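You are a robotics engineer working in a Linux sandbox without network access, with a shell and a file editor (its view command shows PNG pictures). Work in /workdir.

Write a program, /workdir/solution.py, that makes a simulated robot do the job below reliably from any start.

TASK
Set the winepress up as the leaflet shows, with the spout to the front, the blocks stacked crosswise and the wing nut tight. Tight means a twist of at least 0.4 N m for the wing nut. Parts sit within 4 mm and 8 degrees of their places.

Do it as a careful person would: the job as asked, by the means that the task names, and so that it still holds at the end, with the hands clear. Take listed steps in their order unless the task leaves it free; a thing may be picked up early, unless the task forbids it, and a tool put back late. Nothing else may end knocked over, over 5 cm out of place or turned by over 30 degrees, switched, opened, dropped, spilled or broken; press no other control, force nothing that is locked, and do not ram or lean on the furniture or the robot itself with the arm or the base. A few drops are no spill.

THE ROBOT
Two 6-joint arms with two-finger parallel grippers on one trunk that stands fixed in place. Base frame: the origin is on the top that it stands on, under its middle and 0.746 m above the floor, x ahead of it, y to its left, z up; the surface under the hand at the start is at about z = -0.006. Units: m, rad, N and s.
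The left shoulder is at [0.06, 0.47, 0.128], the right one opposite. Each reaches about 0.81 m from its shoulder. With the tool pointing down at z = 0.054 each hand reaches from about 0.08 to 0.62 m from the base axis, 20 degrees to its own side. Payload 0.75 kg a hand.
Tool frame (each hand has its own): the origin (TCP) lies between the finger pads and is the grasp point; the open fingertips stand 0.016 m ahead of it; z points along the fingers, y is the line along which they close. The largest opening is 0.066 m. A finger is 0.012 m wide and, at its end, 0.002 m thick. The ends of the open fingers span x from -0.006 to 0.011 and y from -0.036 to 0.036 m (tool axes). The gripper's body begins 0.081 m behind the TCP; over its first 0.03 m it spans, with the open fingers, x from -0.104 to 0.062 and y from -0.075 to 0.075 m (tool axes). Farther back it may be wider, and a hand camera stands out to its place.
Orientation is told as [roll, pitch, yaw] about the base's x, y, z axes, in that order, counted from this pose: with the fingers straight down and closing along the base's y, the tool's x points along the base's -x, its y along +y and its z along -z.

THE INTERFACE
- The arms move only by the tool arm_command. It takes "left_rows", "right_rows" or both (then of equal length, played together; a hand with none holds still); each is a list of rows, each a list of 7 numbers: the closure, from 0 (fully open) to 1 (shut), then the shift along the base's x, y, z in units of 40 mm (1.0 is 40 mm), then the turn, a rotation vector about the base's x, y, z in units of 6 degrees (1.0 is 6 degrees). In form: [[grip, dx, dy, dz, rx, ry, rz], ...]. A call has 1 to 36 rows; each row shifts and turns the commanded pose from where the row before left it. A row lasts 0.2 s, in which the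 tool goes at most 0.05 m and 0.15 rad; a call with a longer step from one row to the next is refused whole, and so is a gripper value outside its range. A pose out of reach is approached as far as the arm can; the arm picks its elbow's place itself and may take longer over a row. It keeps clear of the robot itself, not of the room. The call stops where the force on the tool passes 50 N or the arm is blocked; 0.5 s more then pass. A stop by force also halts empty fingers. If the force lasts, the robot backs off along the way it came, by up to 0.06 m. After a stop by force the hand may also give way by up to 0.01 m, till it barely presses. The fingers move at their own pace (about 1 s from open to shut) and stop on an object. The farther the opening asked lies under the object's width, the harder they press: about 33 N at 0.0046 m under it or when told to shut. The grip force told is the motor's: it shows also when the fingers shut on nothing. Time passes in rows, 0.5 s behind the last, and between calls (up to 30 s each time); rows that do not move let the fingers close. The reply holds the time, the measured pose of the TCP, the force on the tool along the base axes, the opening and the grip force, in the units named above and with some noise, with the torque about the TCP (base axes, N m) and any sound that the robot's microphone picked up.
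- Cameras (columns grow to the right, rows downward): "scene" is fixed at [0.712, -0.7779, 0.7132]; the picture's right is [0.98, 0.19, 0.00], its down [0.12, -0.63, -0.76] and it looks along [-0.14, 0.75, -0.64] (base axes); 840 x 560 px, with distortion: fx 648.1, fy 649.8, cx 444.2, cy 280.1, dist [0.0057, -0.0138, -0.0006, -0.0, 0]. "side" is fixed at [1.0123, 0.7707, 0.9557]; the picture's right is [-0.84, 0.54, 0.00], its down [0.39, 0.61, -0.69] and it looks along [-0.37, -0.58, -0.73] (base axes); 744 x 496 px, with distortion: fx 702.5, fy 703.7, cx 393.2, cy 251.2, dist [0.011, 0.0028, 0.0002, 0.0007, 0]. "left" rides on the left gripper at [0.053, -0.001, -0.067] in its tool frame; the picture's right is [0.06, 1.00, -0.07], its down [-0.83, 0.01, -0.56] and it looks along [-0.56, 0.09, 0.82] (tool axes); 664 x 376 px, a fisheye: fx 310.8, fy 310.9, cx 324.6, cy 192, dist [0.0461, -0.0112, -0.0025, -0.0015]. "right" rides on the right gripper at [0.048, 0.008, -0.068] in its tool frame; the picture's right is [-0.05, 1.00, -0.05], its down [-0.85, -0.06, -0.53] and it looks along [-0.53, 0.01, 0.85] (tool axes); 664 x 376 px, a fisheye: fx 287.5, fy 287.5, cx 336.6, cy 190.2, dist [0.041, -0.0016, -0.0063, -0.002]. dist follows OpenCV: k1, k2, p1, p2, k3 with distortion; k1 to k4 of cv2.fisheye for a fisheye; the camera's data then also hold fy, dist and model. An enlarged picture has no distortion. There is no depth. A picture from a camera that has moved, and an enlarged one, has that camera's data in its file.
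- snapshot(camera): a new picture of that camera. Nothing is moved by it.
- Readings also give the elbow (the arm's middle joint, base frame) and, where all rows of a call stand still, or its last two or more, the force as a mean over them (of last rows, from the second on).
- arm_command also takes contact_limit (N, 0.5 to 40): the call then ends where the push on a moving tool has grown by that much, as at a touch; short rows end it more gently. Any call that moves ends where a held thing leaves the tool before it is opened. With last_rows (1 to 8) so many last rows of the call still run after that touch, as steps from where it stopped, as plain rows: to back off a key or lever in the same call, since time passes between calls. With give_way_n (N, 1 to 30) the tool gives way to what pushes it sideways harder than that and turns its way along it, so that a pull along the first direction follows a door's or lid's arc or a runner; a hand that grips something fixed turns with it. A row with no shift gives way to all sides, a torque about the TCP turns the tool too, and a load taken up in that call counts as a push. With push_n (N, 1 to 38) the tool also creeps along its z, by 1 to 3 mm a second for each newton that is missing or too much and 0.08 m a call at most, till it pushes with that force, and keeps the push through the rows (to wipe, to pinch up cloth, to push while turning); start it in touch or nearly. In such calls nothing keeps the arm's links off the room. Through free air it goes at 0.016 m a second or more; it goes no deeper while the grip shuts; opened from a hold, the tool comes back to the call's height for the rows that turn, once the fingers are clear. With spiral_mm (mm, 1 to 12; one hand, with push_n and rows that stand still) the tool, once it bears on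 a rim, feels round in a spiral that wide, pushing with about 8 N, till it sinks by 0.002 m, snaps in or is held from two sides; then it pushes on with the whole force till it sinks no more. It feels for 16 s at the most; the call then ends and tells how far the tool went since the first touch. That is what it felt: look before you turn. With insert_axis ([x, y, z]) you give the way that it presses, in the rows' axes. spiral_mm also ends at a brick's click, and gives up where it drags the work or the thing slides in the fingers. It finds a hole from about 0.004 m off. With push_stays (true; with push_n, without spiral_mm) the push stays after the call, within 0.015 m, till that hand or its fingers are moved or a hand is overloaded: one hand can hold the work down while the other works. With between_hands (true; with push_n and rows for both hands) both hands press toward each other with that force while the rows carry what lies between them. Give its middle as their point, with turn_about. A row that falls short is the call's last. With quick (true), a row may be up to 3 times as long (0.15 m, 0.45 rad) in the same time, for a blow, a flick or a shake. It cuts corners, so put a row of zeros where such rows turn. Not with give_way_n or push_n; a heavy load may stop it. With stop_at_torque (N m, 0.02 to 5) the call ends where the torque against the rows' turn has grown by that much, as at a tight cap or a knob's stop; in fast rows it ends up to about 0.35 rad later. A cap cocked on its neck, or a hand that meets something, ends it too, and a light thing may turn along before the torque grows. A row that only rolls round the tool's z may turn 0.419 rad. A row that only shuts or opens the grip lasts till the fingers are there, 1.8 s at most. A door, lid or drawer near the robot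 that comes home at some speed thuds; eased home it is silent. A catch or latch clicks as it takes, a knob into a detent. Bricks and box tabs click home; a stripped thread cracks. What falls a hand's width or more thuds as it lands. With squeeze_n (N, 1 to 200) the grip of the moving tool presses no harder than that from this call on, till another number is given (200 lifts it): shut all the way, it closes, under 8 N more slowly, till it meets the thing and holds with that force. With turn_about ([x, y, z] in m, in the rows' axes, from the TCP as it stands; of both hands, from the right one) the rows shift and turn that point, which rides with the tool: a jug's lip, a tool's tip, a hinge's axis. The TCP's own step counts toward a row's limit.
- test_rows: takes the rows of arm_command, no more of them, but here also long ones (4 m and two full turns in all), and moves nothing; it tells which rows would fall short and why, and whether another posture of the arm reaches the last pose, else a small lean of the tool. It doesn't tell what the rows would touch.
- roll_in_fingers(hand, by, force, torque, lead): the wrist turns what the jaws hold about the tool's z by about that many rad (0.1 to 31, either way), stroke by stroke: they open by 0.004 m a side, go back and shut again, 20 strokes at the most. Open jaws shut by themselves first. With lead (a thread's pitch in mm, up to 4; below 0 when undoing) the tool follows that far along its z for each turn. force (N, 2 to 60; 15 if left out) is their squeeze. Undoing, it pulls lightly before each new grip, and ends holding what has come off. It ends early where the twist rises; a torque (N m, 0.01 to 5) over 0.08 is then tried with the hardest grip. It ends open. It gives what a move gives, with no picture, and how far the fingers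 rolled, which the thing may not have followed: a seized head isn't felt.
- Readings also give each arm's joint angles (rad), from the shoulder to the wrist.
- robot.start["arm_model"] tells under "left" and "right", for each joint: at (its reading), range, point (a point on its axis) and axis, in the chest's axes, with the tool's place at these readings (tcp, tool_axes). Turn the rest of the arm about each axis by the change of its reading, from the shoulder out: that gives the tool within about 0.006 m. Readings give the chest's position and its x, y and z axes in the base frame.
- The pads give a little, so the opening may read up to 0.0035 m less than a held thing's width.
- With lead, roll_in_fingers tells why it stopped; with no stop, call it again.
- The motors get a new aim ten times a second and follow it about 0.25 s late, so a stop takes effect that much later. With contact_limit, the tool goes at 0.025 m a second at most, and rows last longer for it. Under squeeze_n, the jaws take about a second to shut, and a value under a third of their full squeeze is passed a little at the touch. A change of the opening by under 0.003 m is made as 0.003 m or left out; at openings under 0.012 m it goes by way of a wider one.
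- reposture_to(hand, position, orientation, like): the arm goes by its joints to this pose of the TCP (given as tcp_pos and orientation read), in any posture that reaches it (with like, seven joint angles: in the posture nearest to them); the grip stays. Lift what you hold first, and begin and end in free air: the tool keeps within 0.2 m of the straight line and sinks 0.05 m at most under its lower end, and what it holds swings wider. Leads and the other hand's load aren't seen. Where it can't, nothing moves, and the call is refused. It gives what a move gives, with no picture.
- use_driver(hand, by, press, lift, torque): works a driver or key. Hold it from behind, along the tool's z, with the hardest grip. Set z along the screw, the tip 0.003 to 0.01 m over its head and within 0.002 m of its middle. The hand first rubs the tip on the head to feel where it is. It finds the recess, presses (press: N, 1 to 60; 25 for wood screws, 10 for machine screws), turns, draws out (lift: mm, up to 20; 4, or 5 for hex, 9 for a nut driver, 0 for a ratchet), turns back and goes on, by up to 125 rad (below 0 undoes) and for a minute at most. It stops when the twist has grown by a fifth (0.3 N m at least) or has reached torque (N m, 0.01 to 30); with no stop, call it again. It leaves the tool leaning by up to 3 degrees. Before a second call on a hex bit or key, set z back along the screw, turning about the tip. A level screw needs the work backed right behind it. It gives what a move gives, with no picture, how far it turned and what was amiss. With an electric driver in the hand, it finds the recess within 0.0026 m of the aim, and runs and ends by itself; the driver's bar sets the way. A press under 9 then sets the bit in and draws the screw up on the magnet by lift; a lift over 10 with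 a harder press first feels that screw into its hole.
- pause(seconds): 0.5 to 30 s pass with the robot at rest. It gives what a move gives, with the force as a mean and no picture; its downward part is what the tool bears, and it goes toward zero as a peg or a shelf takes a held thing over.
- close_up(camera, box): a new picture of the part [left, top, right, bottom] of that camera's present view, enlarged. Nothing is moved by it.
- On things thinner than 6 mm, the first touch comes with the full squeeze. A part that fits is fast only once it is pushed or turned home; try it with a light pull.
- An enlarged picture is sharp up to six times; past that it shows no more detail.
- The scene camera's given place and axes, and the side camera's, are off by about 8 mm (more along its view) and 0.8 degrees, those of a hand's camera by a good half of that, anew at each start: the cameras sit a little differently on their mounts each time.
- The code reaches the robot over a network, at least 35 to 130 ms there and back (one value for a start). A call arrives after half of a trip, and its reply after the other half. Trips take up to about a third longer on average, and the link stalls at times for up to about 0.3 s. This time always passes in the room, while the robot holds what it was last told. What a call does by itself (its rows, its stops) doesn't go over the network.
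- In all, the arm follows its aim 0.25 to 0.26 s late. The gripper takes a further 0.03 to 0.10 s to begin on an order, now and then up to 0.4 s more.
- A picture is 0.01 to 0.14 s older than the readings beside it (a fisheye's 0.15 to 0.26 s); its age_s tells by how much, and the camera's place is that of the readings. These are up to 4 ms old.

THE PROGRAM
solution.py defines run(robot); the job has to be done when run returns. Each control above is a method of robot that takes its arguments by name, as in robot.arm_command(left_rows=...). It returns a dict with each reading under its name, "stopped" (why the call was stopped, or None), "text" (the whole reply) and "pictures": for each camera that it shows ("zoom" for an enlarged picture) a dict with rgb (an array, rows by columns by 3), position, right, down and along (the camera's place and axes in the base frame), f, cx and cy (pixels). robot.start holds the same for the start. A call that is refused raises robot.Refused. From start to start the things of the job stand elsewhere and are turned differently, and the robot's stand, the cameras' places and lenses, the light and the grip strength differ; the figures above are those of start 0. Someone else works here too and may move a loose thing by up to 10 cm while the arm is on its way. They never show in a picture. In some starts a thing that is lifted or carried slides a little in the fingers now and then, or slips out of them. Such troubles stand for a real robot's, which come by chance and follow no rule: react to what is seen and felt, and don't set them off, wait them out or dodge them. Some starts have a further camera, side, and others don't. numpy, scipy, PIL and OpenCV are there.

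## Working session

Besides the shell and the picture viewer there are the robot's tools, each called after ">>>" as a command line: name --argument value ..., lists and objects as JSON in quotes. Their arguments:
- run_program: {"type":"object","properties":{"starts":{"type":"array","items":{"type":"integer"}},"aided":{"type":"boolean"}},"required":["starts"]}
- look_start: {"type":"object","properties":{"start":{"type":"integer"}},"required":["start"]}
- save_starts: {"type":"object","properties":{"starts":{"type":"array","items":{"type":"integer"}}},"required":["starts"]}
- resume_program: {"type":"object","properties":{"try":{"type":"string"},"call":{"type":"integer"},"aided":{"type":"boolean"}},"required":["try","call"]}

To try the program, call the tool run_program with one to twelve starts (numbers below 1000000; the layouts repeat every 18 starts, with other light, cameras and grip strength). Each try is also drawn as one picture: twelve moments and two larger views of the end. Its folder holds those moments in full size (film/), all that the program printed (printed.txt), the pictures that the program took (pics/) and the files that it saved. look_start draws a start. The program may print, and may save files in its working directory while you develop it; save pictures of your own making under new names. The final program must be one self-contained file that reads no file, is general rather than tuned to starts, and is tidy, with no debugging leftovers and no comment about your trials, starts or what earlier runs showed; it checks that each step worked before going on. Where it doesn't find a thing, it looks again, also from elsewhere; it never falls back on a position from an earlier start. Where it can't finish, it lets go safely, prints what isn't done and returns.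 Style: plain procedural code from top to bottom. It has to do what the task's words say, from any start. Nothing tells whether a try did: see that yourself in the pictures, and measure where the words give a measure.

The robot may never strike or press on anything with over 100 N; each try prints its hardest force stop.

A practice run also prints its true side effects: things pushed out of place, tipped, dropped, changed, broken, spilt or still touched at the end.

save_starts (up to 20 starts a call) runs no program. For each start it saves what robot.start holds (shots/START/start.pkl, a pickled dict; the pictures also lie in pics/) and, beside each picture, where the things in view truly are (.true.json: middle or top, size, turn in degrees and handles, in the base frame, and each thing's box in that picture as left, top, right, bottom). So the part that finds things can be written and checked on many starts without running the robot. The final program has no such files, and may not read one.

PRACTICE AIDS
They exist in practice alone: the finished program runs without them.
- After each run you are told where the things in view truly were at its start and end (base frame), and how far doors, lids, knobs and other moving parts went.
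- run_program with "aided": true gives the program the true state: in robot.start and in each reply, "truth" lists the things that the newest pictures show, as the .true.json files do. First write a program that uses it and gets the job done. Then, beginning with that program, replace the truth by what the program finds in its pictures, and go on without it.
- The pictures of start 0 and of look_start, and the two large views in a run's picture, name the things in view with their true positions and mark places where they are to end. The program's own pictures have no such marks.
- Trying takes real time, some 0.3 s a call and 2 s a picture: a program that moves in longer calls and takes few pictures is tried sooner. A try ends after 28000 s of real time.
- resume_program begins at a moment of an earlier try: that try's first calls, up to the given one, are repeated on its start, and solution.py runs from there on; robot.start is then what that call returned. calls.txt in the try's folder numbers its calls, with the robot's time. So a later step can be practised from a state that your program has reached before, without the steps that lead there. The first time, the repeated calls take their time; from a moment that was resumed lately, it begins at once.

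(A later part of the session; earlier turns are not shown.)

```bash
cd /workdir; ls runs/024_start28 | grep -v '^p[0-9]' | tr '\n' ' '; cat > dev/judge.py <<'E'
# judge.py RUNPREFIX: true errors of the parts at the end (aided runs)
import sys,glob,pickle,re
exec(open('/workdir/dev/sol.py').read()); exec(open('/workdir/dev/tools.py').read())
def judge(things,s=None):
    T,s=true_poses(things,s); S=inverse(T['stand'][0]); o=[]; state['belief']={'size':[s]}; ok=True
    for step in SEAT:
        what='block' if step in('lower','upper') else step; mid=np.array([v[1] for v in TRUE.values() if v[0]==what][0])*s/1e3
        for slot in places(step):
            c=[(norm((apply(S@p,mid)-apply(g,mid))*[1,1,what!='nut'])*1e3,abs(wrapped(heading(S@p)-heading(g)))/DEG*(what not in('nut','plate')),t) for k,(p,t) in T.items() if kind(k)==what for g in slot]
            d,a,t=min(c,key=lambda c:c[0]+c[1]) if c else (-1,0,0); bad=d>4 or a>8 or t>8; ok&=not bad
            o.append(f"{step[:2]} {d:.1f}"+(f'/{a:.0f}' if a>1.5 else '')+(f't{t}' if t else '')+'!'*int(bad))
    return ('OK  ' if ok else 'BAD ')+' '.join(o)+(' gap %.1f'%((T['nut'][0][2,3]-T['plate'][0][2,3]-.023*s)*1e3) if 'nut' in T and 'plate' in T else '')
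if __name__=='__main__':
  for d in sorted(glob.glob(f'/workdir/runs/{sys.argv[1]}*')):
    best=[]
    for f in sorted(glob.glob(d+'/p*.pkl'))[-3:]:
        t=pickle.load(open(f,'rb'))['truth'] or []
        best+=[x for x in t if not any(x['name']==y['name'] and norm(np.subtract(x['centre'],y['centre']))<.004 for y in best)]
    print(d[14:],judge(best),open(d+'/log.txt').read().split()[-1]+'s')
E
python3 dev/judge.py 024; for r in runs/024*; do echo $r; W=200 ./lg ${r#runs/} 0 9999 'SURVEY' | sed -n 2p;  W=16 ./lg ${r#runs/} 0 9999 ' twist' | awk '{printf "%s ",$3}'; echo; done
```

```text
calls.txt drives.pkl end.pkl film film.png log.txt pics printed.txt rows.pkl solution.py start.pkl step_basket.pkl step_lower.pkl step_moon.pkl step_nut.pkl step_pan.pkl step_plate.pkl step_screw_down.pkl step_tighten.pkl step_upper.pkl 024_start20 OK  pa 1.2 ba 2.2 mo 1.9 mo 1.3 lo 0.9 lo 1.0 up 1.2 up 1.8 pl 1.6 nu 0.3 gap -0.1 2536s
024_start23 OK  pa 1.8 ba 2.8 mo 1.1 mo 1.4 lo 2.5 lo 0.6 up 2.1 up 1.2 pl 1.5 nu 0.6 gap 0.4 2573s
024_start27 OK  pa 0.5 ba 0.7 mo 0.9 mo 2.0 lo 3.0 lo 1.5 up 1.7 up 1.4/2 pl 0.8 nu 0.8 gap 0.4 2894s
024_start28 BAD pa 22.6/117! ba 2.3/2 mo 2.1 mo 2.1 lo 1.5 lo 1.7 up 1.1 up 1.0 pl 1.5 nu 0.2 gap -0.0 2791s
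024_start30 OK  pa 1.1/2 ba 1.5/4 mo 1.0 mo 1.4 lo 1.4 lo 1.6 up 2.8 up 0.9 pl 1.3 nu 0.5 gap -0.2 3245s
024_start31 OK  pa 1.1 ba 0.7 mo 1.4 mo 1.1 lo 1.7 lo 2.2 up 1.2 up 1.8 pl 1.0 nu 0.6 gap 0.5 2683s
024_start33 OK  pa 0.9 ba 0.8 mo 0.6 mo 2.2 lo 0.3 lo 1.6 up 1.2 up 1.1 pl 1.0 nu 0.5 gap 0.2 2671s
024_start34 BAD pa 3.5/14! ba 1.6/16! mo 6.2/14! mo 5.2/13! lo 7.3/14! lo 39.7/14! up 49.6/33! up 9.1/33! pl 304.0! nu 336.8! gap -22.2 2757s
runs/024_start20
c21 SURVEY missing [] s 0.950/0.951 [-2.0 -3.0 1.] front 0 wall 401
0.27 0.33 0.37 0.34 0.23 0.51 0.50 0.51 0.41 0.76 0.91 0.10 
runs/024_start23
c21 SURVEY missing [] s 0.972/0.970 [4.0 -4.0 -0.] front -1 wall 388
-0.08 0.26 0.38 0.24 -0.37 0.18 0.31 0.46 0.51 0.78 0.55 0.74 
runs/024_start27
c21 SURVEY missing [] s 0.974/0.970 [-3.0 0.0 -1.] front -0 wall 380
-0.08 0.08 -0.07 -0.01 -0.21 -0.14 -0.22 -0.54 0.40 0.45 0.92 -0.07 -0.09 0.06 0.15 0.21 0.13 0.09 0.04 -0.07 -0.03 1.30 0.64 
runs/024_start28
c21 SURVEY missing [] s 0.983/0.984 [-3.0 2.0 -1.] front 1 pan [8.0 0.0 -0.] y-117 wall 391
0.23 0.27 0.72 0.92 1.00 0.86 0.86 0.59 0.21 -0.12 -0.62 0.23 0.64 0.38 
runs/024_start30
c21 SURVEY missing [] s 0.955/0.956 [-0.0 -1.0 0.] front 1 wall 342
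-0.11 -0.00 0.15 0.64 0.42 0.67 0.62 0.44 0.33 0.03 0.22 0.52 0.42 0.67 0.82 0.08 
runs/024_start31
c21 SURVEY missing [] s 0.971/0.965 [1.0 3.0 -4.] front 0 wall 354
0.16 0.07 0.03 0.47 0.54 0.57 0.59 0.48 0.23 0.32 0.74 0.79 0.21 0.71 0.91 0.85 1.07 0.79 0.61 0.56 0.32 0.81 0.53 0.42 
runs/024_start33
c21 SURVEY missing [] s 0.973/0.974 [-4.0 -0.0 -5.] front -0 wall 405
0.22 0.28 0.28 0.39 0.49 0.66 0.75 0.78 0.76 0.56 0.62 1.28 1.57 0.67 0.84 1.07 
runs/024_start34
c21 SURVEY missing [] s 0.953/0.956 [-6.0 1.0 -2.] front -0 wall 311
```

```bash
cd /workdir && grep -h SOUND runs/024*/log.txt | head; python3 dev/show.py raw cols=3 w=520 024_start28 6 8 9 10 17 31
```

```text
Traceback (most recent call last):
  File "/workdir/dev/show.py", line 9, in <module>
    v=restore(r,int(a)); k=max(1,w/v['rgb'].shape[1])
  File "<string>", line 14, in restore
FileNotFoundError: [Errno 2] No such file or directory: '/workdir/runs/024_start28/p0031.pkl'
```

View /workdir/tmp/a.png

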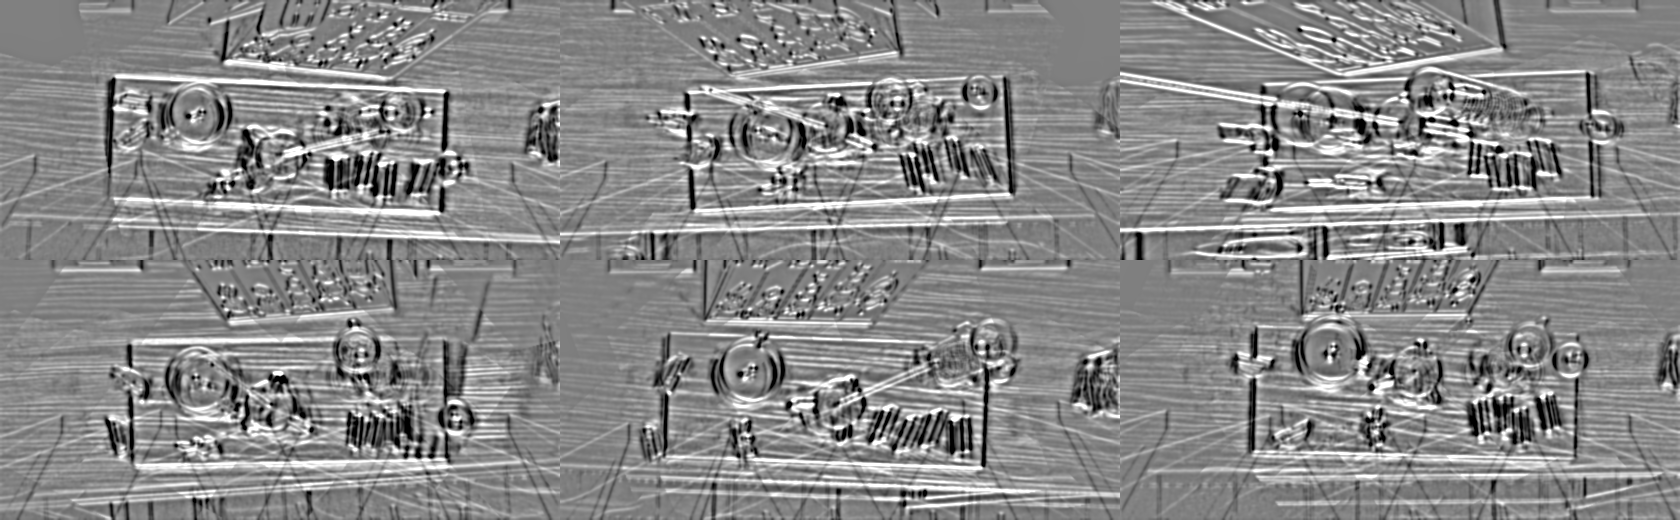

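```bash
cd /workdir && python3 dev/show.py raw cols=3 w=480 024_start28 2 6 8 10 17 14 && cat > tmp/t11.py <<'E'
exec(open('dev/det.py').read())
V,T,s=load('024_start28',[2,4,6,8,9,10,11])
for hand in HANDS: fit(prepared(state['lenses'][hand],hand),fingers(hand))
_b=best_turned
def best_turned(name,pose,views):
    r=_b(name,pose,views)
    if name=='pan':
        period, stride, _ = SEARCHES[name]; a=np.arange(0, period, stride / 2); poses=pose@about(Z,a*DEG); tot=[]
        for v in views: note(v['reply']); tot.append([agreement(v,name,p,.002) for p in poses])
        tot=np.array(tot); tot=(tot-np.median(tot,1)[:,None])*1e3; e=np.array([miss('pan',p,T)[0][3] for p in poses]); o=np.argsort(-tot.sum(0))[:4]
        print(len(views),((pose[:3,3]-T['pan'][0][:3,3])*1e3).round(),e[o].round(),tot.sum(0)[o].round(),'true',tot[:,np.abs(e).argmin()].round(),'best',tot[:,o[0]].round())
    return r
note(V[-1]['reply']); find_things(V[:4],V[4:]); print(miss('pan',place('pan'),T))
E
python3 tmp/t11.py
```

```text
3 [-6.  2. -2.] [-11.   1. -23.  -5.] [197. 185. 150. 145.] true [94. 91.  0.] best [42. 56. 99.]
3 [-5.  0.  2.] [  2. -16. -22. -10.] [173. 152. 141. 132.] true [94. 79.  0.] best [94. 79.  0.]
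3 [-5.  0.  2.] [ -4.   2. -34. -22.] [147. 146. 134. 130.] true [73. 73.  0.] best [56. 52. 39.]
3 [-5. -1.  3.] [  2. -28. -10. -16.] [147. 139. 139. 132.] true [71. 76.  0.] best [71. 76.  0.]
3 [ 2. -7.  7.] [  1. -11. -23. -29.] [198. 132. 116. 103.] true [52. 71. 76.] best [52. 71. 76.]
7 [-2.  3. -1.] [-120.    0. -132. -114.] [351. 338. 304. 295.] true [68.  0. 34. 52. 84. 99.  0.] best [ 22. 310.  18.  -5.  -2.   8.   0.]
7 [-2.  3. -1.] [-119. -131.    1. -113.] [376. 330. 294. 282.] true [48.  0. 43. 35. 83. 85.  0.] best [ 13. 330.  27.   1.   3.   2.   0.]
7 [-2.  1. -0.] [-117. -129. -123.    3.] [323. 302. 285. 243.] true [33.  0. 44. 35. 65. 66.  0.] best [ 23. 295.   5.  -0.   3.  -2.   0.]
7 [-2.  2. -0.] [-118. -124. -130.    2.] [341. 323. 313. 296.] true [33.  0. 59. 32. 93. 79.  0.] best [ 25. 304.  12.  -1.   9.  -8.   0.]
7 [-2.  2. -0.] [-118. -124. -130.    2.] [359. 316. 305. 277.] true [23.  0. 55. 29. 88. 82.  0.] best [ 18. 325.  15.   0.   4.  -2.   0.]
7 [-2.  2.  0.] [-130. -118.    2. -112.] [329. 308. 264. 232.] true [36.  0. 61. 21. 79. 68.  0.] best [ 10. 314.  21.   1.  -4. -14.   0.]
7 [-2.  1.  1.] [-130. -118. -112.    2.] [342. 312. 277. 260.] true [33.  0. 60. 32. 73. 62.  0.] best [ 19. 304.  26.   6.  -4.  -9.   0.]
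7 [-3.  4. -2.] [-118.    2. -112.   -4.] [374. 294. 247. 211.] true [44.  0. 59. 43. 72. 76.  0.] best [  8. 315.  23.  17.  13.  -2.   0.]
(array([   4.81,    2.66,   -1.79, -118.59]), 0)
```

View /workdir/tmp/a.png

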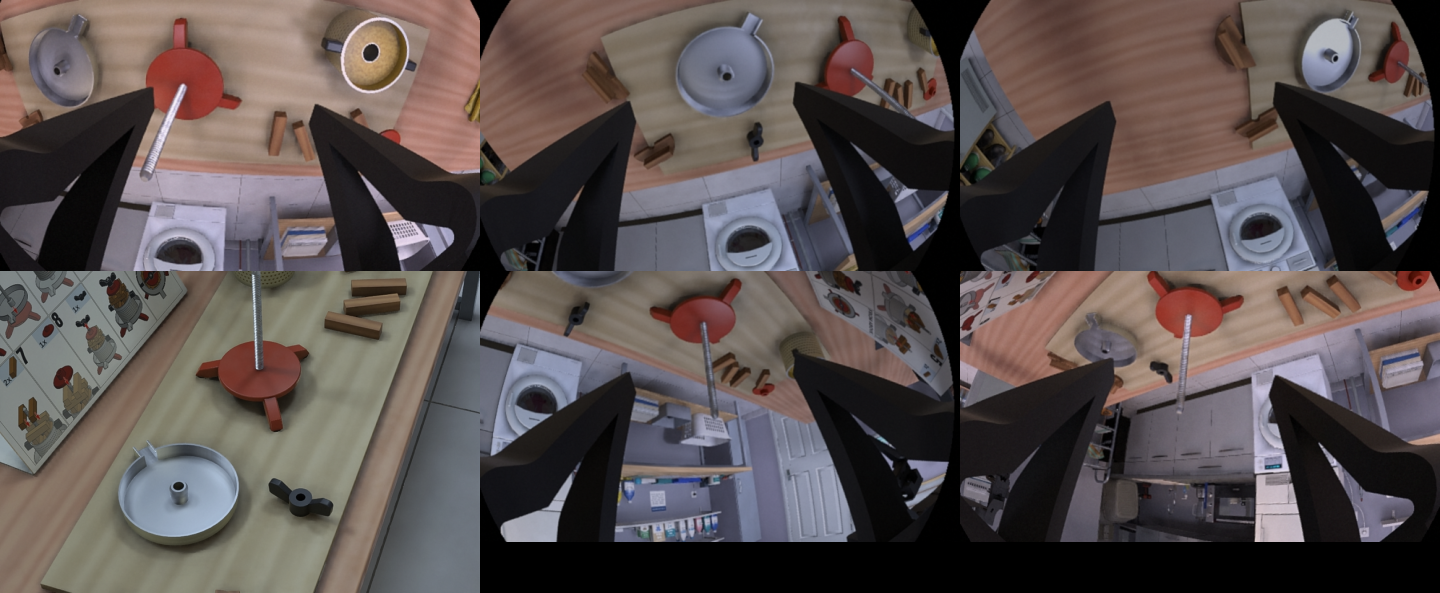

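```bash
cd /workdir && W=150 ./lg 024_start34 0 560 'SITS|STEP|PRINT|PICK|PLAN' | grep -v 'PLAN [0-3]\.'
```

```text
c35 STEP pan
c37 PICK pan right at [440.4 -340.7 6.4] grip [-18.7 69.7 14.8] tilt 37 wall 389
c86 SITS True pan [0.7 1.1 0.1 0.0 -0.0 0.1] | pan true [0.2 0.4 32.1] y15 t0 err [-2.1 -1.3 0.4] y-15 t0
c86 STEP basket
c89 PICK basket left at [411.5 119.6 7.5] grip [-24.6 42.5 65.0 ] tilt 45 wall 548
c131 SITS True basket [1.0 -1.0 0.1 -0.0 -0.0 0.5] | basket true [-0.8 -1.5 36.7] y15 t0 err [0.1 0.3 -0.2] y-14 t0
c131 STEP m
c131 PLAN 5.5 right m 2 [371.2 0.4 260.0 ]
c134 PICK m 2 right at [396.0 -508.6 6.1] grip [23.9 21.0 20.6] tilt 45 wall 685
c142 PLAN 4.8 right m 2 [371.2 0.4 260.0 ]
c147 PICK m 2 left at [372.5 0.5 256.0 ] grip [23.9 -21.0 20.6] tilt 45 wall 731
c158 PLAN 4.2 left m 2 goal
c187 SITS True m 2 [-0.7 -1.1 -0.2 -0.1 -0.1 2.5] | m 2 true [-2.1 0.8 91.2] y-163 t0 err [-0.2 5.5 -0.5] y-14 t0
c187 PLAN 7.7 right m 1 [328.8 -0.4 260.0 ]
c190 PICK m 1 right at [644.2 -437.1 6.5] grip [23.9 -21.0 20.6] tilt 45 wall 855
c198 PLAN 7.1 right m 1 [328.8 -0.4 260.0 ]
c203 PLAN 4.7 left m 1 goal
c203 PICK m 1 left at [330.7 -0.3 260.8] grip [23.9 21.0 20.6] tilt 61 wall 904
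c213 PLAN 4.5 left m 1 goal
c239 SITS True m 2 [-0.8 -1.2 -0.2 -0.0 -0.0 2.5] | m 2 true [1.2 -0.2 91.2] y-169 t0 err [-3.0 4.1 -0.5] y-9 t0
c239 SITS False m 1 [0.7 1.7 -0.1 -0.2 -0.1 -3.1] | m 1 true [1.1 0.1 91.2] y12 t0 err [1.2 -6.5 -0.5] y-15 t0
c239 PLAN 4.5 left m 1 goal
c239 PICK m 1 left at [444.8 1.8 98.5] grip [23.9 10.5 20.6] tilt 45 wall 1044
c278 SITS True m 2 [-0.6 0.2 -0.3 -0.0 -0.1 1.6] | m 2 true [0.0 0.5 91.2] y-166 t0 err [-0.7 5.1 -0.6] y-12 t0
c278 SITS True m 1 [0.0 1.4 -0.1 -0.3 0.1 0.7] | m 1 true [0.5 0.7 91.2] y15 t0 err [1.7 -6.2 -0.6] y-14 t0
c278 STEP lower
c278 PICK b 1 left at [551.6 178.1 7.9] grip [-21.0 0.0 11.] tilt 52 wall 1172
c315 SITS True b 1 [0.3 -0.1 -0.2 0.1 -0.0 -0.0 ] | b 1 true [-5.4 19.9 118.9] y14 t0 err [5.4 0.8 0.3] y-14 t0
c315 PICK b 3 left at [563.9 230.0 7.9] grip [-21.0 0.0 11.] tilt 52 wall 1304
c330 PRINT Mishap: out of the left arm's reach.
c330 STEP lower
c330 PLAN 11.8 left b 3 [458.6 167.9 7.8]
c330 PRINT Mishap: no free way for the left arm.
c330 STEP lower
c330 PLAN 11.9 left b 3 [540.0 220.7 7.8]
c347 PICK b 3 left at [553.9 231.0 7.4] grip [-21.0 0.0 11.] tilt 61 wall 1483
c375 SITS True b 1 [-0.0 -0.5 -0.2 -0.1 -0.6 -0.2] | b 1 true [-5.4 19.9 118.9] y14 t0 err [4.9 1.1 0.4] y-14 t1
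c375 SITS True b 3 [-0.8 -0.8 -0.2 -0.1 -0.2 -0.7] | b 3 true [4.5 -20.1 118.9] y13 t0 err [-5.5 -0.3 0.4] y-14 t0
c375 STEP upper
c375 PLAN 6.7 left b 4 [609.7 219.0 8.1]
c375 PICK b 4 left at [555.0 113.7 7.8] grip [21.0 0.0 11.] tilt 37 wall 1556
c382 PLAN 6.1 left b 4 [609.8 219.0 8.1]
c394 PICK b 4 left at [609.6 220.3 8.2] grip [-21.0 0.0 11.] tilt 61 wall 1634
c435 SITS True b 4 [-0.4 -1.9 -0.2 -0.1 -0.0 -0.5] | b 4 true [-22.7 -5.1 138.9] y-76 t0 err [-0.3 5.0 -0.5] y-15 t0
c435 PLAN 16.0 left b 2 [609.8 219.1 8.2]
c437 PICK b 2 left at [580.1 51.7 7.8] grip [-10.5 0.0 11.0 ] tilt 38 wall 1766
c449 PLAN 9.8 left b 2 [609.7 219.1 8.2]
c459 PLAN 8.1 left b 2 goal
c459 PICK b 2 left at [611.3 219.4 6.2] grip [21.0 -0.0 11.] tilt 61 wall 1868
c489 SITS True b 4 [-0.4 -1.9 -0.3 0.0 -0.1 -0.5] | b 4 true [-27.9 6.8 138.9] y-55 t0 err [4.9 -6.9 -0.5] y-35 t0
c489 SITS False b 2 [-0.3 -3.4 -4.3 1.5 14.1 -3.5] | b 2 true [20.5 3.1 135.9] y-75 t12 err [-2.7 -5.9 -1.9] y-19 t14
c489 PICK b 2 left at [449.0 17.1 142.2] grip [21.0 0.0 11.] tilt 52 wall 1952
c518 SITS True b 4 [-0.4 -1.9 -0.3 0.0 -0.1 -0.4] | b 4 true [-28.8 6.3 138.9] y-56 t0 err [5.8 -6.4 -0.5] y-34 t0
c518 SITS False b 2 [1.8 -0.5 -2.9 2.1 11.8 0.7] | b 2 true [20.1 1.8 135.9] y-75 t12 err [1.0 -5.6 -0.4] y-14 t12
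c518 PICK b 2 left at [451.3 19.7 143.7] grip [21.0 -0.0 11.] tilt 52 wall 2029
c545 SITS True b 4 [-0.4 -1.9 -0.3 0.0 -0.1 -0.4] | b 4 true [-28.8 6.3 138.9] y-56 t0 err [5.8 -6.4 -0.6] y-34 t0
c545 SITS False b 2 [1.2 1.0 -2.7 2.1 12.0 0.9] | b 2 true [21.9 2.7 135.9] y-75 t12 err [0.6 -5.6 -0.2] y-14 t12
c545 PICK b 2 left at [450.7 21.4 143.9] grip [21.0 0.0 11.] tilt 52 wall 2096
```

```bash
cd /workdir && W=130 ./lg 024_start34 22 35 | grep -v glide | cut -d'|' -f1; W=170 ./lg 024_start34 325 330; W=190 ./lg 024_start34 468 489 | sed 's/ err .*//; s/stand:.*basket:[0-9]*//'; python3 dev/show.py raw cols=3 w=480 024_start34 472 473 478 479 488 489
```

```text
c22 travel right [-2.6 -0.9 -5.9 0.0 0.9 0.3]
c23 look right stand:74 basket:61 b1:66 b2:81 b3:28 b4:74 
c28 shut right 0.0107
c33 look right stand:64 basket:60 b1:80 b2:84 b3:75 b4:80 
c34 look left stand:55 basket:90 b2:83 b4:71 
c35 look scene stand:61 pan:56 basket:77 b2:88 b4:88 nut:71 
c35 SURVEY missing [] s 0.956/0.956 [-5.0 1.0 -2.] front 15 stand [0.0 -0.0 0.] y15 wall 384
c35 STEP pan
c35 PLAN 0.4 right pan goal
c325 look left b3:76 b4:76 | b 3 true [259.4 3.3 26.9] y142 t0 err [-8.1 -62.7 0.1] y-16 t1
c325 PLAN 1.6 left b 3 goal
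c325 put_on
c327 travel left [2.5 -1.1 -5.0 1.0 2.4 -0.0 ]
c328 look left b3:74 stand:72 pan:72 basket:20 m1:63 m2:72 b1:68 nut:62 | b 3 true [5.7 -30.8 142.9] y15 t3 err [-5.9 -0.5 1.1] y-15 t2
c329 look right stand:77 pan:67 basket:30 m1:53 m2:52 b1:77 b2:81 b3:84 | b 3 true [5.7 -30.8 142.9] y15 t3 err [-6.2 -1.7 -0.3] y-14 t5
c330 look scene pan:75 basket:30 m1:61 m2:50 b1:76 nut:74 stand:76 b3:42 | b 3 true [5.7 -30.8 142.9] y15 t3 err [-3.9 23.2 -3.0 ] y-3 t6
c330 line_up
c330 PRINT Mishap: out of the left arm's reach.
c330 RECOVER
c330 SURVEY missing [] s 0.956/0.956 [-5.0 1.0 -1.] front 14 stand [0.0 -0.0 0.] y14 b 3 [-22.0 9.0 -3.] y10 wall 1374
c330 STEP lower
c330 PLAN 11.8 left b 3 [458.6 167.9 7.8]
c330 put_down
c330 PRINT Mishap: no free way for the left arm.
c330 RECOVER
c330 SURVEY missing [] s 0.956/0.956 [-5.0 1.0 -1.] front 14 stand [0.0 -0.0 0.] y14 b 3 [-22.0 9.0 -3.] y10 wall 1379
c330 STEP lower
c330 PLAN 11.9 left b 3 [540.0 220.7 7.8]
c330 put_down
c468 glide left [1.3 -0.2 -0.7 -0.2 -0.0 0.2]
c468 mass 0.017
c469 look left b2:75 stand:43 pan:43 nut:40 | b 2 true [273.1 -43.8 24.9] y-121 t1
c469 PLAN 0.1 left b 2 goal
c469 put_on
c471 travel left [1.6 -0.0 -0.3 1.7 -0.2 0.3]
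c472 look left b2:78 stand:66 b1:66 b3:7 b4:20 nut:3 | b 2 true [29.9 4.7 167.9] y-75 t2
c473 look right  m1:13 m2:27 b1:51 b3:9 b4:10 plate:80 b2:82 | b 2 true [29.0 4.2 167.9] y-75 t2
c474 look scene  m1:20 m2:38 b1:54 b3:7 b4:9 nut:74 b2:76 | b 2 true [29.0 4.2 167.9] y-75 t2
c474 line_up
c475 glide left [-0.5 -0.7 -0.4 0.1 0.4 -0.1]
c476 look left b2:76  m1:11 m2:36 b1:75 b3:40 b4:30 nut:67 | b 2 true [19.1 5.8 145.9] y-76 t0
c477 look right  m1:12 m2:27 b1:54 b3:8 b4:9 plate:78 b2:76 | b 2 true [19.1 5.8 145.9] y-76 t0
c478 look scene  m1:22 m2:35 b1:48 b3:4 b4:20 nut:74 b2:76 | b 2 true [19.1 5.8 145.9] y-76 t0
c479 glide left [-0.8 -1.6 -0.8 -0.3 0.3 -0.2]
c480 look left b2:77  m1:17 m2:30 b1:77 b4:22 nut:64 | b 2 true [18.2 5.3 139.9] y-76 t0
c481 look right  m1:14 m2:30 b1:53 b3:7 b4:11 plate:78 b2:80 | b 2 true [18.2 5.3 139.9] y-76 t0
c481 sinks True 2.0
c482 glide left [-0.2 0.5 -1.4 0.0 0.0 0.2]
c483 glide left [-0.0 -0.7 2.0 -0.3 -0.5 0.2]
c483 let_go
c486 glide left [0.5 -1.4 -3.9 0.4 0.3 -0.3]
c487 look left  b1:59 b2:48 b3:9 b4:8 nut:66 | b 2 true [20.5 3.1 135.9] y-75 t12
c488 look right  m1:15 m2:38 b1:58 b2:55 b3:10 b4:10 plate:81 | b 2 true [20.5 3.1 135.9] y-75 t12
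c489 look scene  m1:27 m2:23 b1:54 b2:74 b3:5 b4:11 nut:75 | b 2 true [20.5 3.1 135.9] y-75 t12
c489 SITS True b 4 [-0.4 -1.9 -0.3 0.0 -0.1 -0.5] | b 4 true [-27.9 6.8 138.9] y-55 t0
c489 SITS False b 2 [-0.3 -3.4 -4.3 1.5 14.1 -3.5] | b 2 true [20.5 3.1 135.9] y-75 t12
c489 PLAN 0.7 left b 2 goal
c489 PICK b 2 left at [449.0 17.1 142.2] grip [21.0 0.0 11.] tilt 52 wall 1952Traceback (most recent call last):
  File "/workdir/dev/show.py", line 9, in <module>
    v=restore(r,int(a)); k=max(1,w/v['rgb'].shape[1])
  File "<string>", line 14, in restore
FileNotFoundError: [Errno 2] No such file or directory: '/workdir/runs/024_start34/p0479.pkl'
```

```bash
cd /workdir && cat > dev/way.py <<'E'
# way.py RUN STATECALL DRIVECALL: clearance along a drive
exec(open('/workdir/dev/off.py').read())
r,a,b=sys.argv[1],int(sys.argv[2]),int(sys.argv[3]); restore(r,a)
d=[d for d in drives(r) if d['c']==b][0]; h=d['h']; P=d['path']; np.set_printoptions(precision=2)
f=least_room(h,P,reading(h,'finger_gap'),obstacles(held(h)))
for q,x in list(zip(P,f))[::int(sys.argv[4]) if len(sys.argv)>4 else 1]: print(q,((tool(h,q)[:3,3]-place('stand')[:3,3])*1e3).round(),round(x*1e3))
E
python3 dev/way.py 024_start34 469 471 2; sed -n '470,472p' runs/024_start34/calls.txt | cut -c1-200;  W=190 ./lg 024_start34 433 460 look | sed 's/ err .*//'; python3 dev/show.py raw cols=3 w=480 024_start34 435 473 474
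```

```text
[-0.16  0.59  1.62 -1.51  0.72  2.03] [155. 243.  60.] 30
[-0.16  0.54  1.59 -1.42  0.74  1.91] [156. 242.  93.] 30
[-0.16  0.48  1.57 -1.33  0.75  1.78] [155. 243. 126.] 30
[-0.19  0.44  1.56 -1.22  0.75  1.63] [145. 235. 136.] 30
[-0.23  0.43  1.57 -1.08  0.75  1.45] [126. 220. 124.] 30
[-0.28  0.42  1.57 -0.94  0.75  1.27] [109. 209. 113.] 30
[-0.33  0.4   1.58 -0.81  0.75  1.09] [ 93. 200. 104.] 30
[-0.37  0.39  1.59 -0.67  0.74  0.91] [ 79. 193.  96.] 30
[-0.42  0.38  1.6  -0.53  0.74  0.73] [ 67. 188.  90.] 30
[-0.47  0.37  1.61 -0.39  0.74  0.55] [ 56. 184.  87.] 30
[-0.52  0.35  1.62 -0.26  0.74  0.37] [ 48. 181.  85.] 30
[-0.56  0.34  1.63 -0.12  0.73  0.19] [ 41. 178.  86.] 30
[-0.61  0.33  1.64  0.02  0.73  0.01] [ 36. 174.  89.] 30
[-0.66  0.32  1.64  0.16  0.73 -0.16] [ 32. 170.  94.] 30
[-0.71  0.3   1.65  0.29  0.73 -0.34] [ 29. 164. 101.] 30
[-0.75  0.29  1.66  0.43  0.72 -0.52] [ 26. 156. 111.] 30
[-0.8   0.28  1.67  0.57  0.72 -0.7 ] [ 23. 147. 123.] 30
[-0.85  0.26  1.68  0.71  0.72 -0.88] [ 19. 136. 137.] 30
[-0.89  0.25  1.69  0.84  0.72 -1.06] [ 14. 123. 152.] 30
[-0.94  0.24  1.7   0.98  0.71 -1.24] [  8. 108. 169.] 30
[-0.99  0.23  1.71  1.12  0.71 -1.42] [ -1.  92. 187.] 30
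[-1.04  0.26  1.66  1.18  0.74 -1.51] [ -9.  67. 194.] 30
[-1.09  0.34  1.56  1.16  0.79 -1.52] [-19.  35. 187.] 15
470 814.0 s arm_command
471 817.0 s arm_command
472 817.0 s snapshot
c433 look left stand:75 basket:71 m1:46 b1:75 b3:72 b4:73 nut:67 | b 4 true [-22.7 -5.1 138.9] y-76 t0
c434 look right stand:77 pan:69 basket:64 m1:59 m2:50 b1:77 b2:71 b3:62 b4:72 plate:72 | b 4 true [-22.7 -5.1 138.9] y-76 t0
c435 look scene stand:75 pan:75 basket:68 m1:59 m2:45 b1:72 b3:72 b4:77 nut:74 | b 4 true [-22.7 -5.1 138.9] y-76 t0
c437 look right stand:64 pan:54 basket:53 m1:16 m2:34 b1:59 b2:64 b3:46 b4:64 plate:58 nut:71 | b 4 true [-22.7 -5.1 138.9] y-76 t0
c439 look left pan:74 b2:86 stand:74 | b 2 true [108.9 -94.9 -0.1] y-71 t0
c449 look left b2:72 | b 2 true [108.4 -96.2 29.9] y-71 t11
c451 look left b2:75 stand:18 | b 2 true [269.0 -40.3 21.9] y-122 t6
c452 look scene b2:71 | b 2 true [269.0 -40.3 21.9] y-122 t6
c458 look left stand:72 pan:72 b2:87 | b 2 true [273.0 -41.6 -0.1] y-121 t0
c459 look scene b2:82 | b 2 true [273.0 -41.6 -0.1] y-121 t0
```

View /workdir/tmp/a.png

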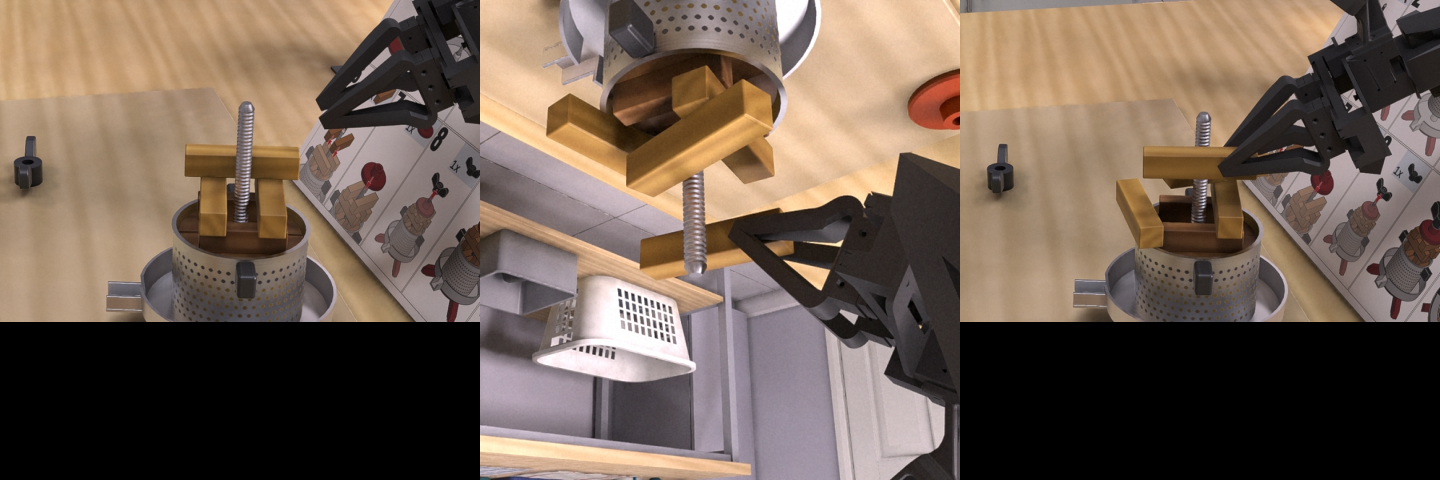

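```bash
cd /workdir && cat > tmp/t12.py <<'E'
exec(open('dev/off.py').read())
for c in (437,439,449,451,452,459):
    restore('024_start34',c); print(c,[(np.round(np.array(t['centre'])*1e3).tolist(),t['yaw']) for t in state['truth'] if t['name']=='press block'])
restore('024_start34',439)
print(place('stand')[:3,3])
for d in drives('024_start34'):
    if 437<d['c']<451:
        h=d['h']; q=np.vstack([d['path'],d['q']]); tips,balls,r=room(h,q,.03,obstacles('block 2'),.03); i=np.unravel_index(balls.argmin(),balls.shape)
        print(d['c'],d['by'][-4],i[0],len(q),'ball',i[1],r[i[1]],'%.1f'%(balls.min()*1e3),body(h,q,.03)[0][i],crowding(h,q,.03,obstacles('block 2')).max())
E
python3 tmp/t12.py; for r in 31 28 30 27 23 33 20; do echo $r $(W=30 ./lg 024_start$r 0 999 'PLAN' | awk '$3>5{print $1":"$3":"$5}'); done
```

```text
437 [([584.0, 51.0, 18.0], -9.0), ([443.0, -23.0, 157.0], -14.0), ([429.0, 4.0, 137.0], 76.0), ([469.0, -6.0, 137.0], 75.0)]
439 [([584.0, 51.0, 18.0], -9.0), ([443.0, -23.0, 157.0], -14.0), ([429.0, 4.0, 137.0], 76.0), ([469.0, -6.0, 137.0], 75.0)]
449 [([585.0, 50.0, 48.0], -9.0), ([430.0, -22.0, 157.0], 7.0), ([428.0, 3.0, 137.0], 77.0), ([494.0, -13.0, 126.0], 91.0)]
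451 [([611.0, 218.0, 40.0], -60.0), ([430.0, -22.0, 157.0], 7.0), ([428.0, 3.0, 137.0], 77.0), ([494.0, -13.0, 126.0], 91.0)]
452 [([611.0, 218.0, 40.0], -60.0), ([430.0, -22.0, 157.0], 7.0), ([428.0, 3.0, 137.0], 77.0), ([494.0, -13.0, 126.0], 91.0)]
459 [([614.0, 221.0, 18.0], -59.0), ([430.0, -22.0, 157.0], 7.0), ([428.0, 3.0, 137.0], 77.0), ([494.0, -13.0, 126.0], 91.0)]
[0.44 0.   0.01]
438 g 17 18 ball 27 0.022 -1.0 [0.5  0.02 0.16] 4.244463070088808
440 g 0 5 ball 27 0.022 1.9 [0.51 0.02 0.15] 2.318596799216915
441 g 0 2 ball 27 0.022 7.5 [0.52 0.02 0.13] 0.1130271514901682
442 g 1 4 ball 60 0.0105 4.9 [0.5  0.07 0.06] 3.318612863584922
443 g 1 2 ball 60 0.0105 5.2 [0.5  0.07 0.06] 3.333772279059983
444 g 0 2 ball 60 0.0105 6.4 [0.5  0.07 0.05] 3.3379213791643396
445 g 0 2 ball 60 0.0105 6.4 [0.5  0.07 0.05] 3.340719418588031
446 g 0 2 ball 60 0.0105 6.4 [0.5  0.07 0.05] 3.347105173340488
448 g 1 6 ball 60 0.0105 5.3 [0.5  0.07 0.06] 0.00030101855446718593
450 g 0 26 ball 27 0.022 30.3 [0.54 0.02 0.15] 0.0
31 c345:14.6:b
28 c144:6.3:m c156:6.2:m c208:14.4:m c226:9.9:m c237:6.7:m c249:6.4:m c521:5.2:nut
30 c77:5.9:basket c88:7.9:basket c98:5.1:basket c108:7.7:basket c133:6.1:basket c155:6.1:basket c178:7.5:basket c197:7.5:basket c216:7.5:basket c239:5.3:basket c248:6.2:basket c294:6.4:m c303:5.5:m c340:6.7:m c351:6.7:m c366:6.2:m c635:inf:nut
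27 c323:5.5:b c333:5.6:b c389:5.7:b c400:5.5:b
23 c143:11.2:m c152:9.3:m c163:6.0:m c173:5.3:m c333:5.8:b c340:5.2:b
33 c225:5.4:m c236:5.2:m c400:5.3:b c480:inf:nut c495:5.7:nut
20 c130:5.6:m c141:5.5:m c192:6.8:m c207:8.0:m c230:5.7:m c450:6.4:nut
```

```bash
cd /workdir && ls && wc -l src/*.py dev/*.py
```

```text
build.py
dev
lg
mont.py
pics
runs
shots
solution.py
src
start0
tmp
   150 src/a_geometry.py
   308 src/b_shapes.py
   261 src/c_vision.py
   236 src/e_motion.py
   187 src/f_plan.py
   173 src/g_search.py
   279 src/g_skills.py
   189 src/h_nut.py
   169 src/z_run.py
   120 dev/base.py
    63 dev/calib.py
    18 dev/cheat.py
    18 dev/det.py
    13 dev/e1.py
    49 dev/e2.py
    47 dev/e3.py
    29 dev/e4.py
    28 dev/e5.py
    17 dev/e6.py
     9 dev/e7.py
    13 dev/ed.py
    53 dev/fake.py
    82 dev/geo.py
    92 dev/hooks.py
    19 dev/judge.py
    58 dev/kin.py
     9 dev/kin2.py
    24 dev/kin3.py
    24 dev/kin4.py
    25 dev/off.py
    34 dev/plansim.py
    16 dev/resume.py
    12 dev/show.py
  1952 dev/sol.py
    41 dev/srv.py
    21 dev/tools.py
    17 dev/trace.py
   109 dev/vis0.py
     6 dev/way.py
  4970 total
```

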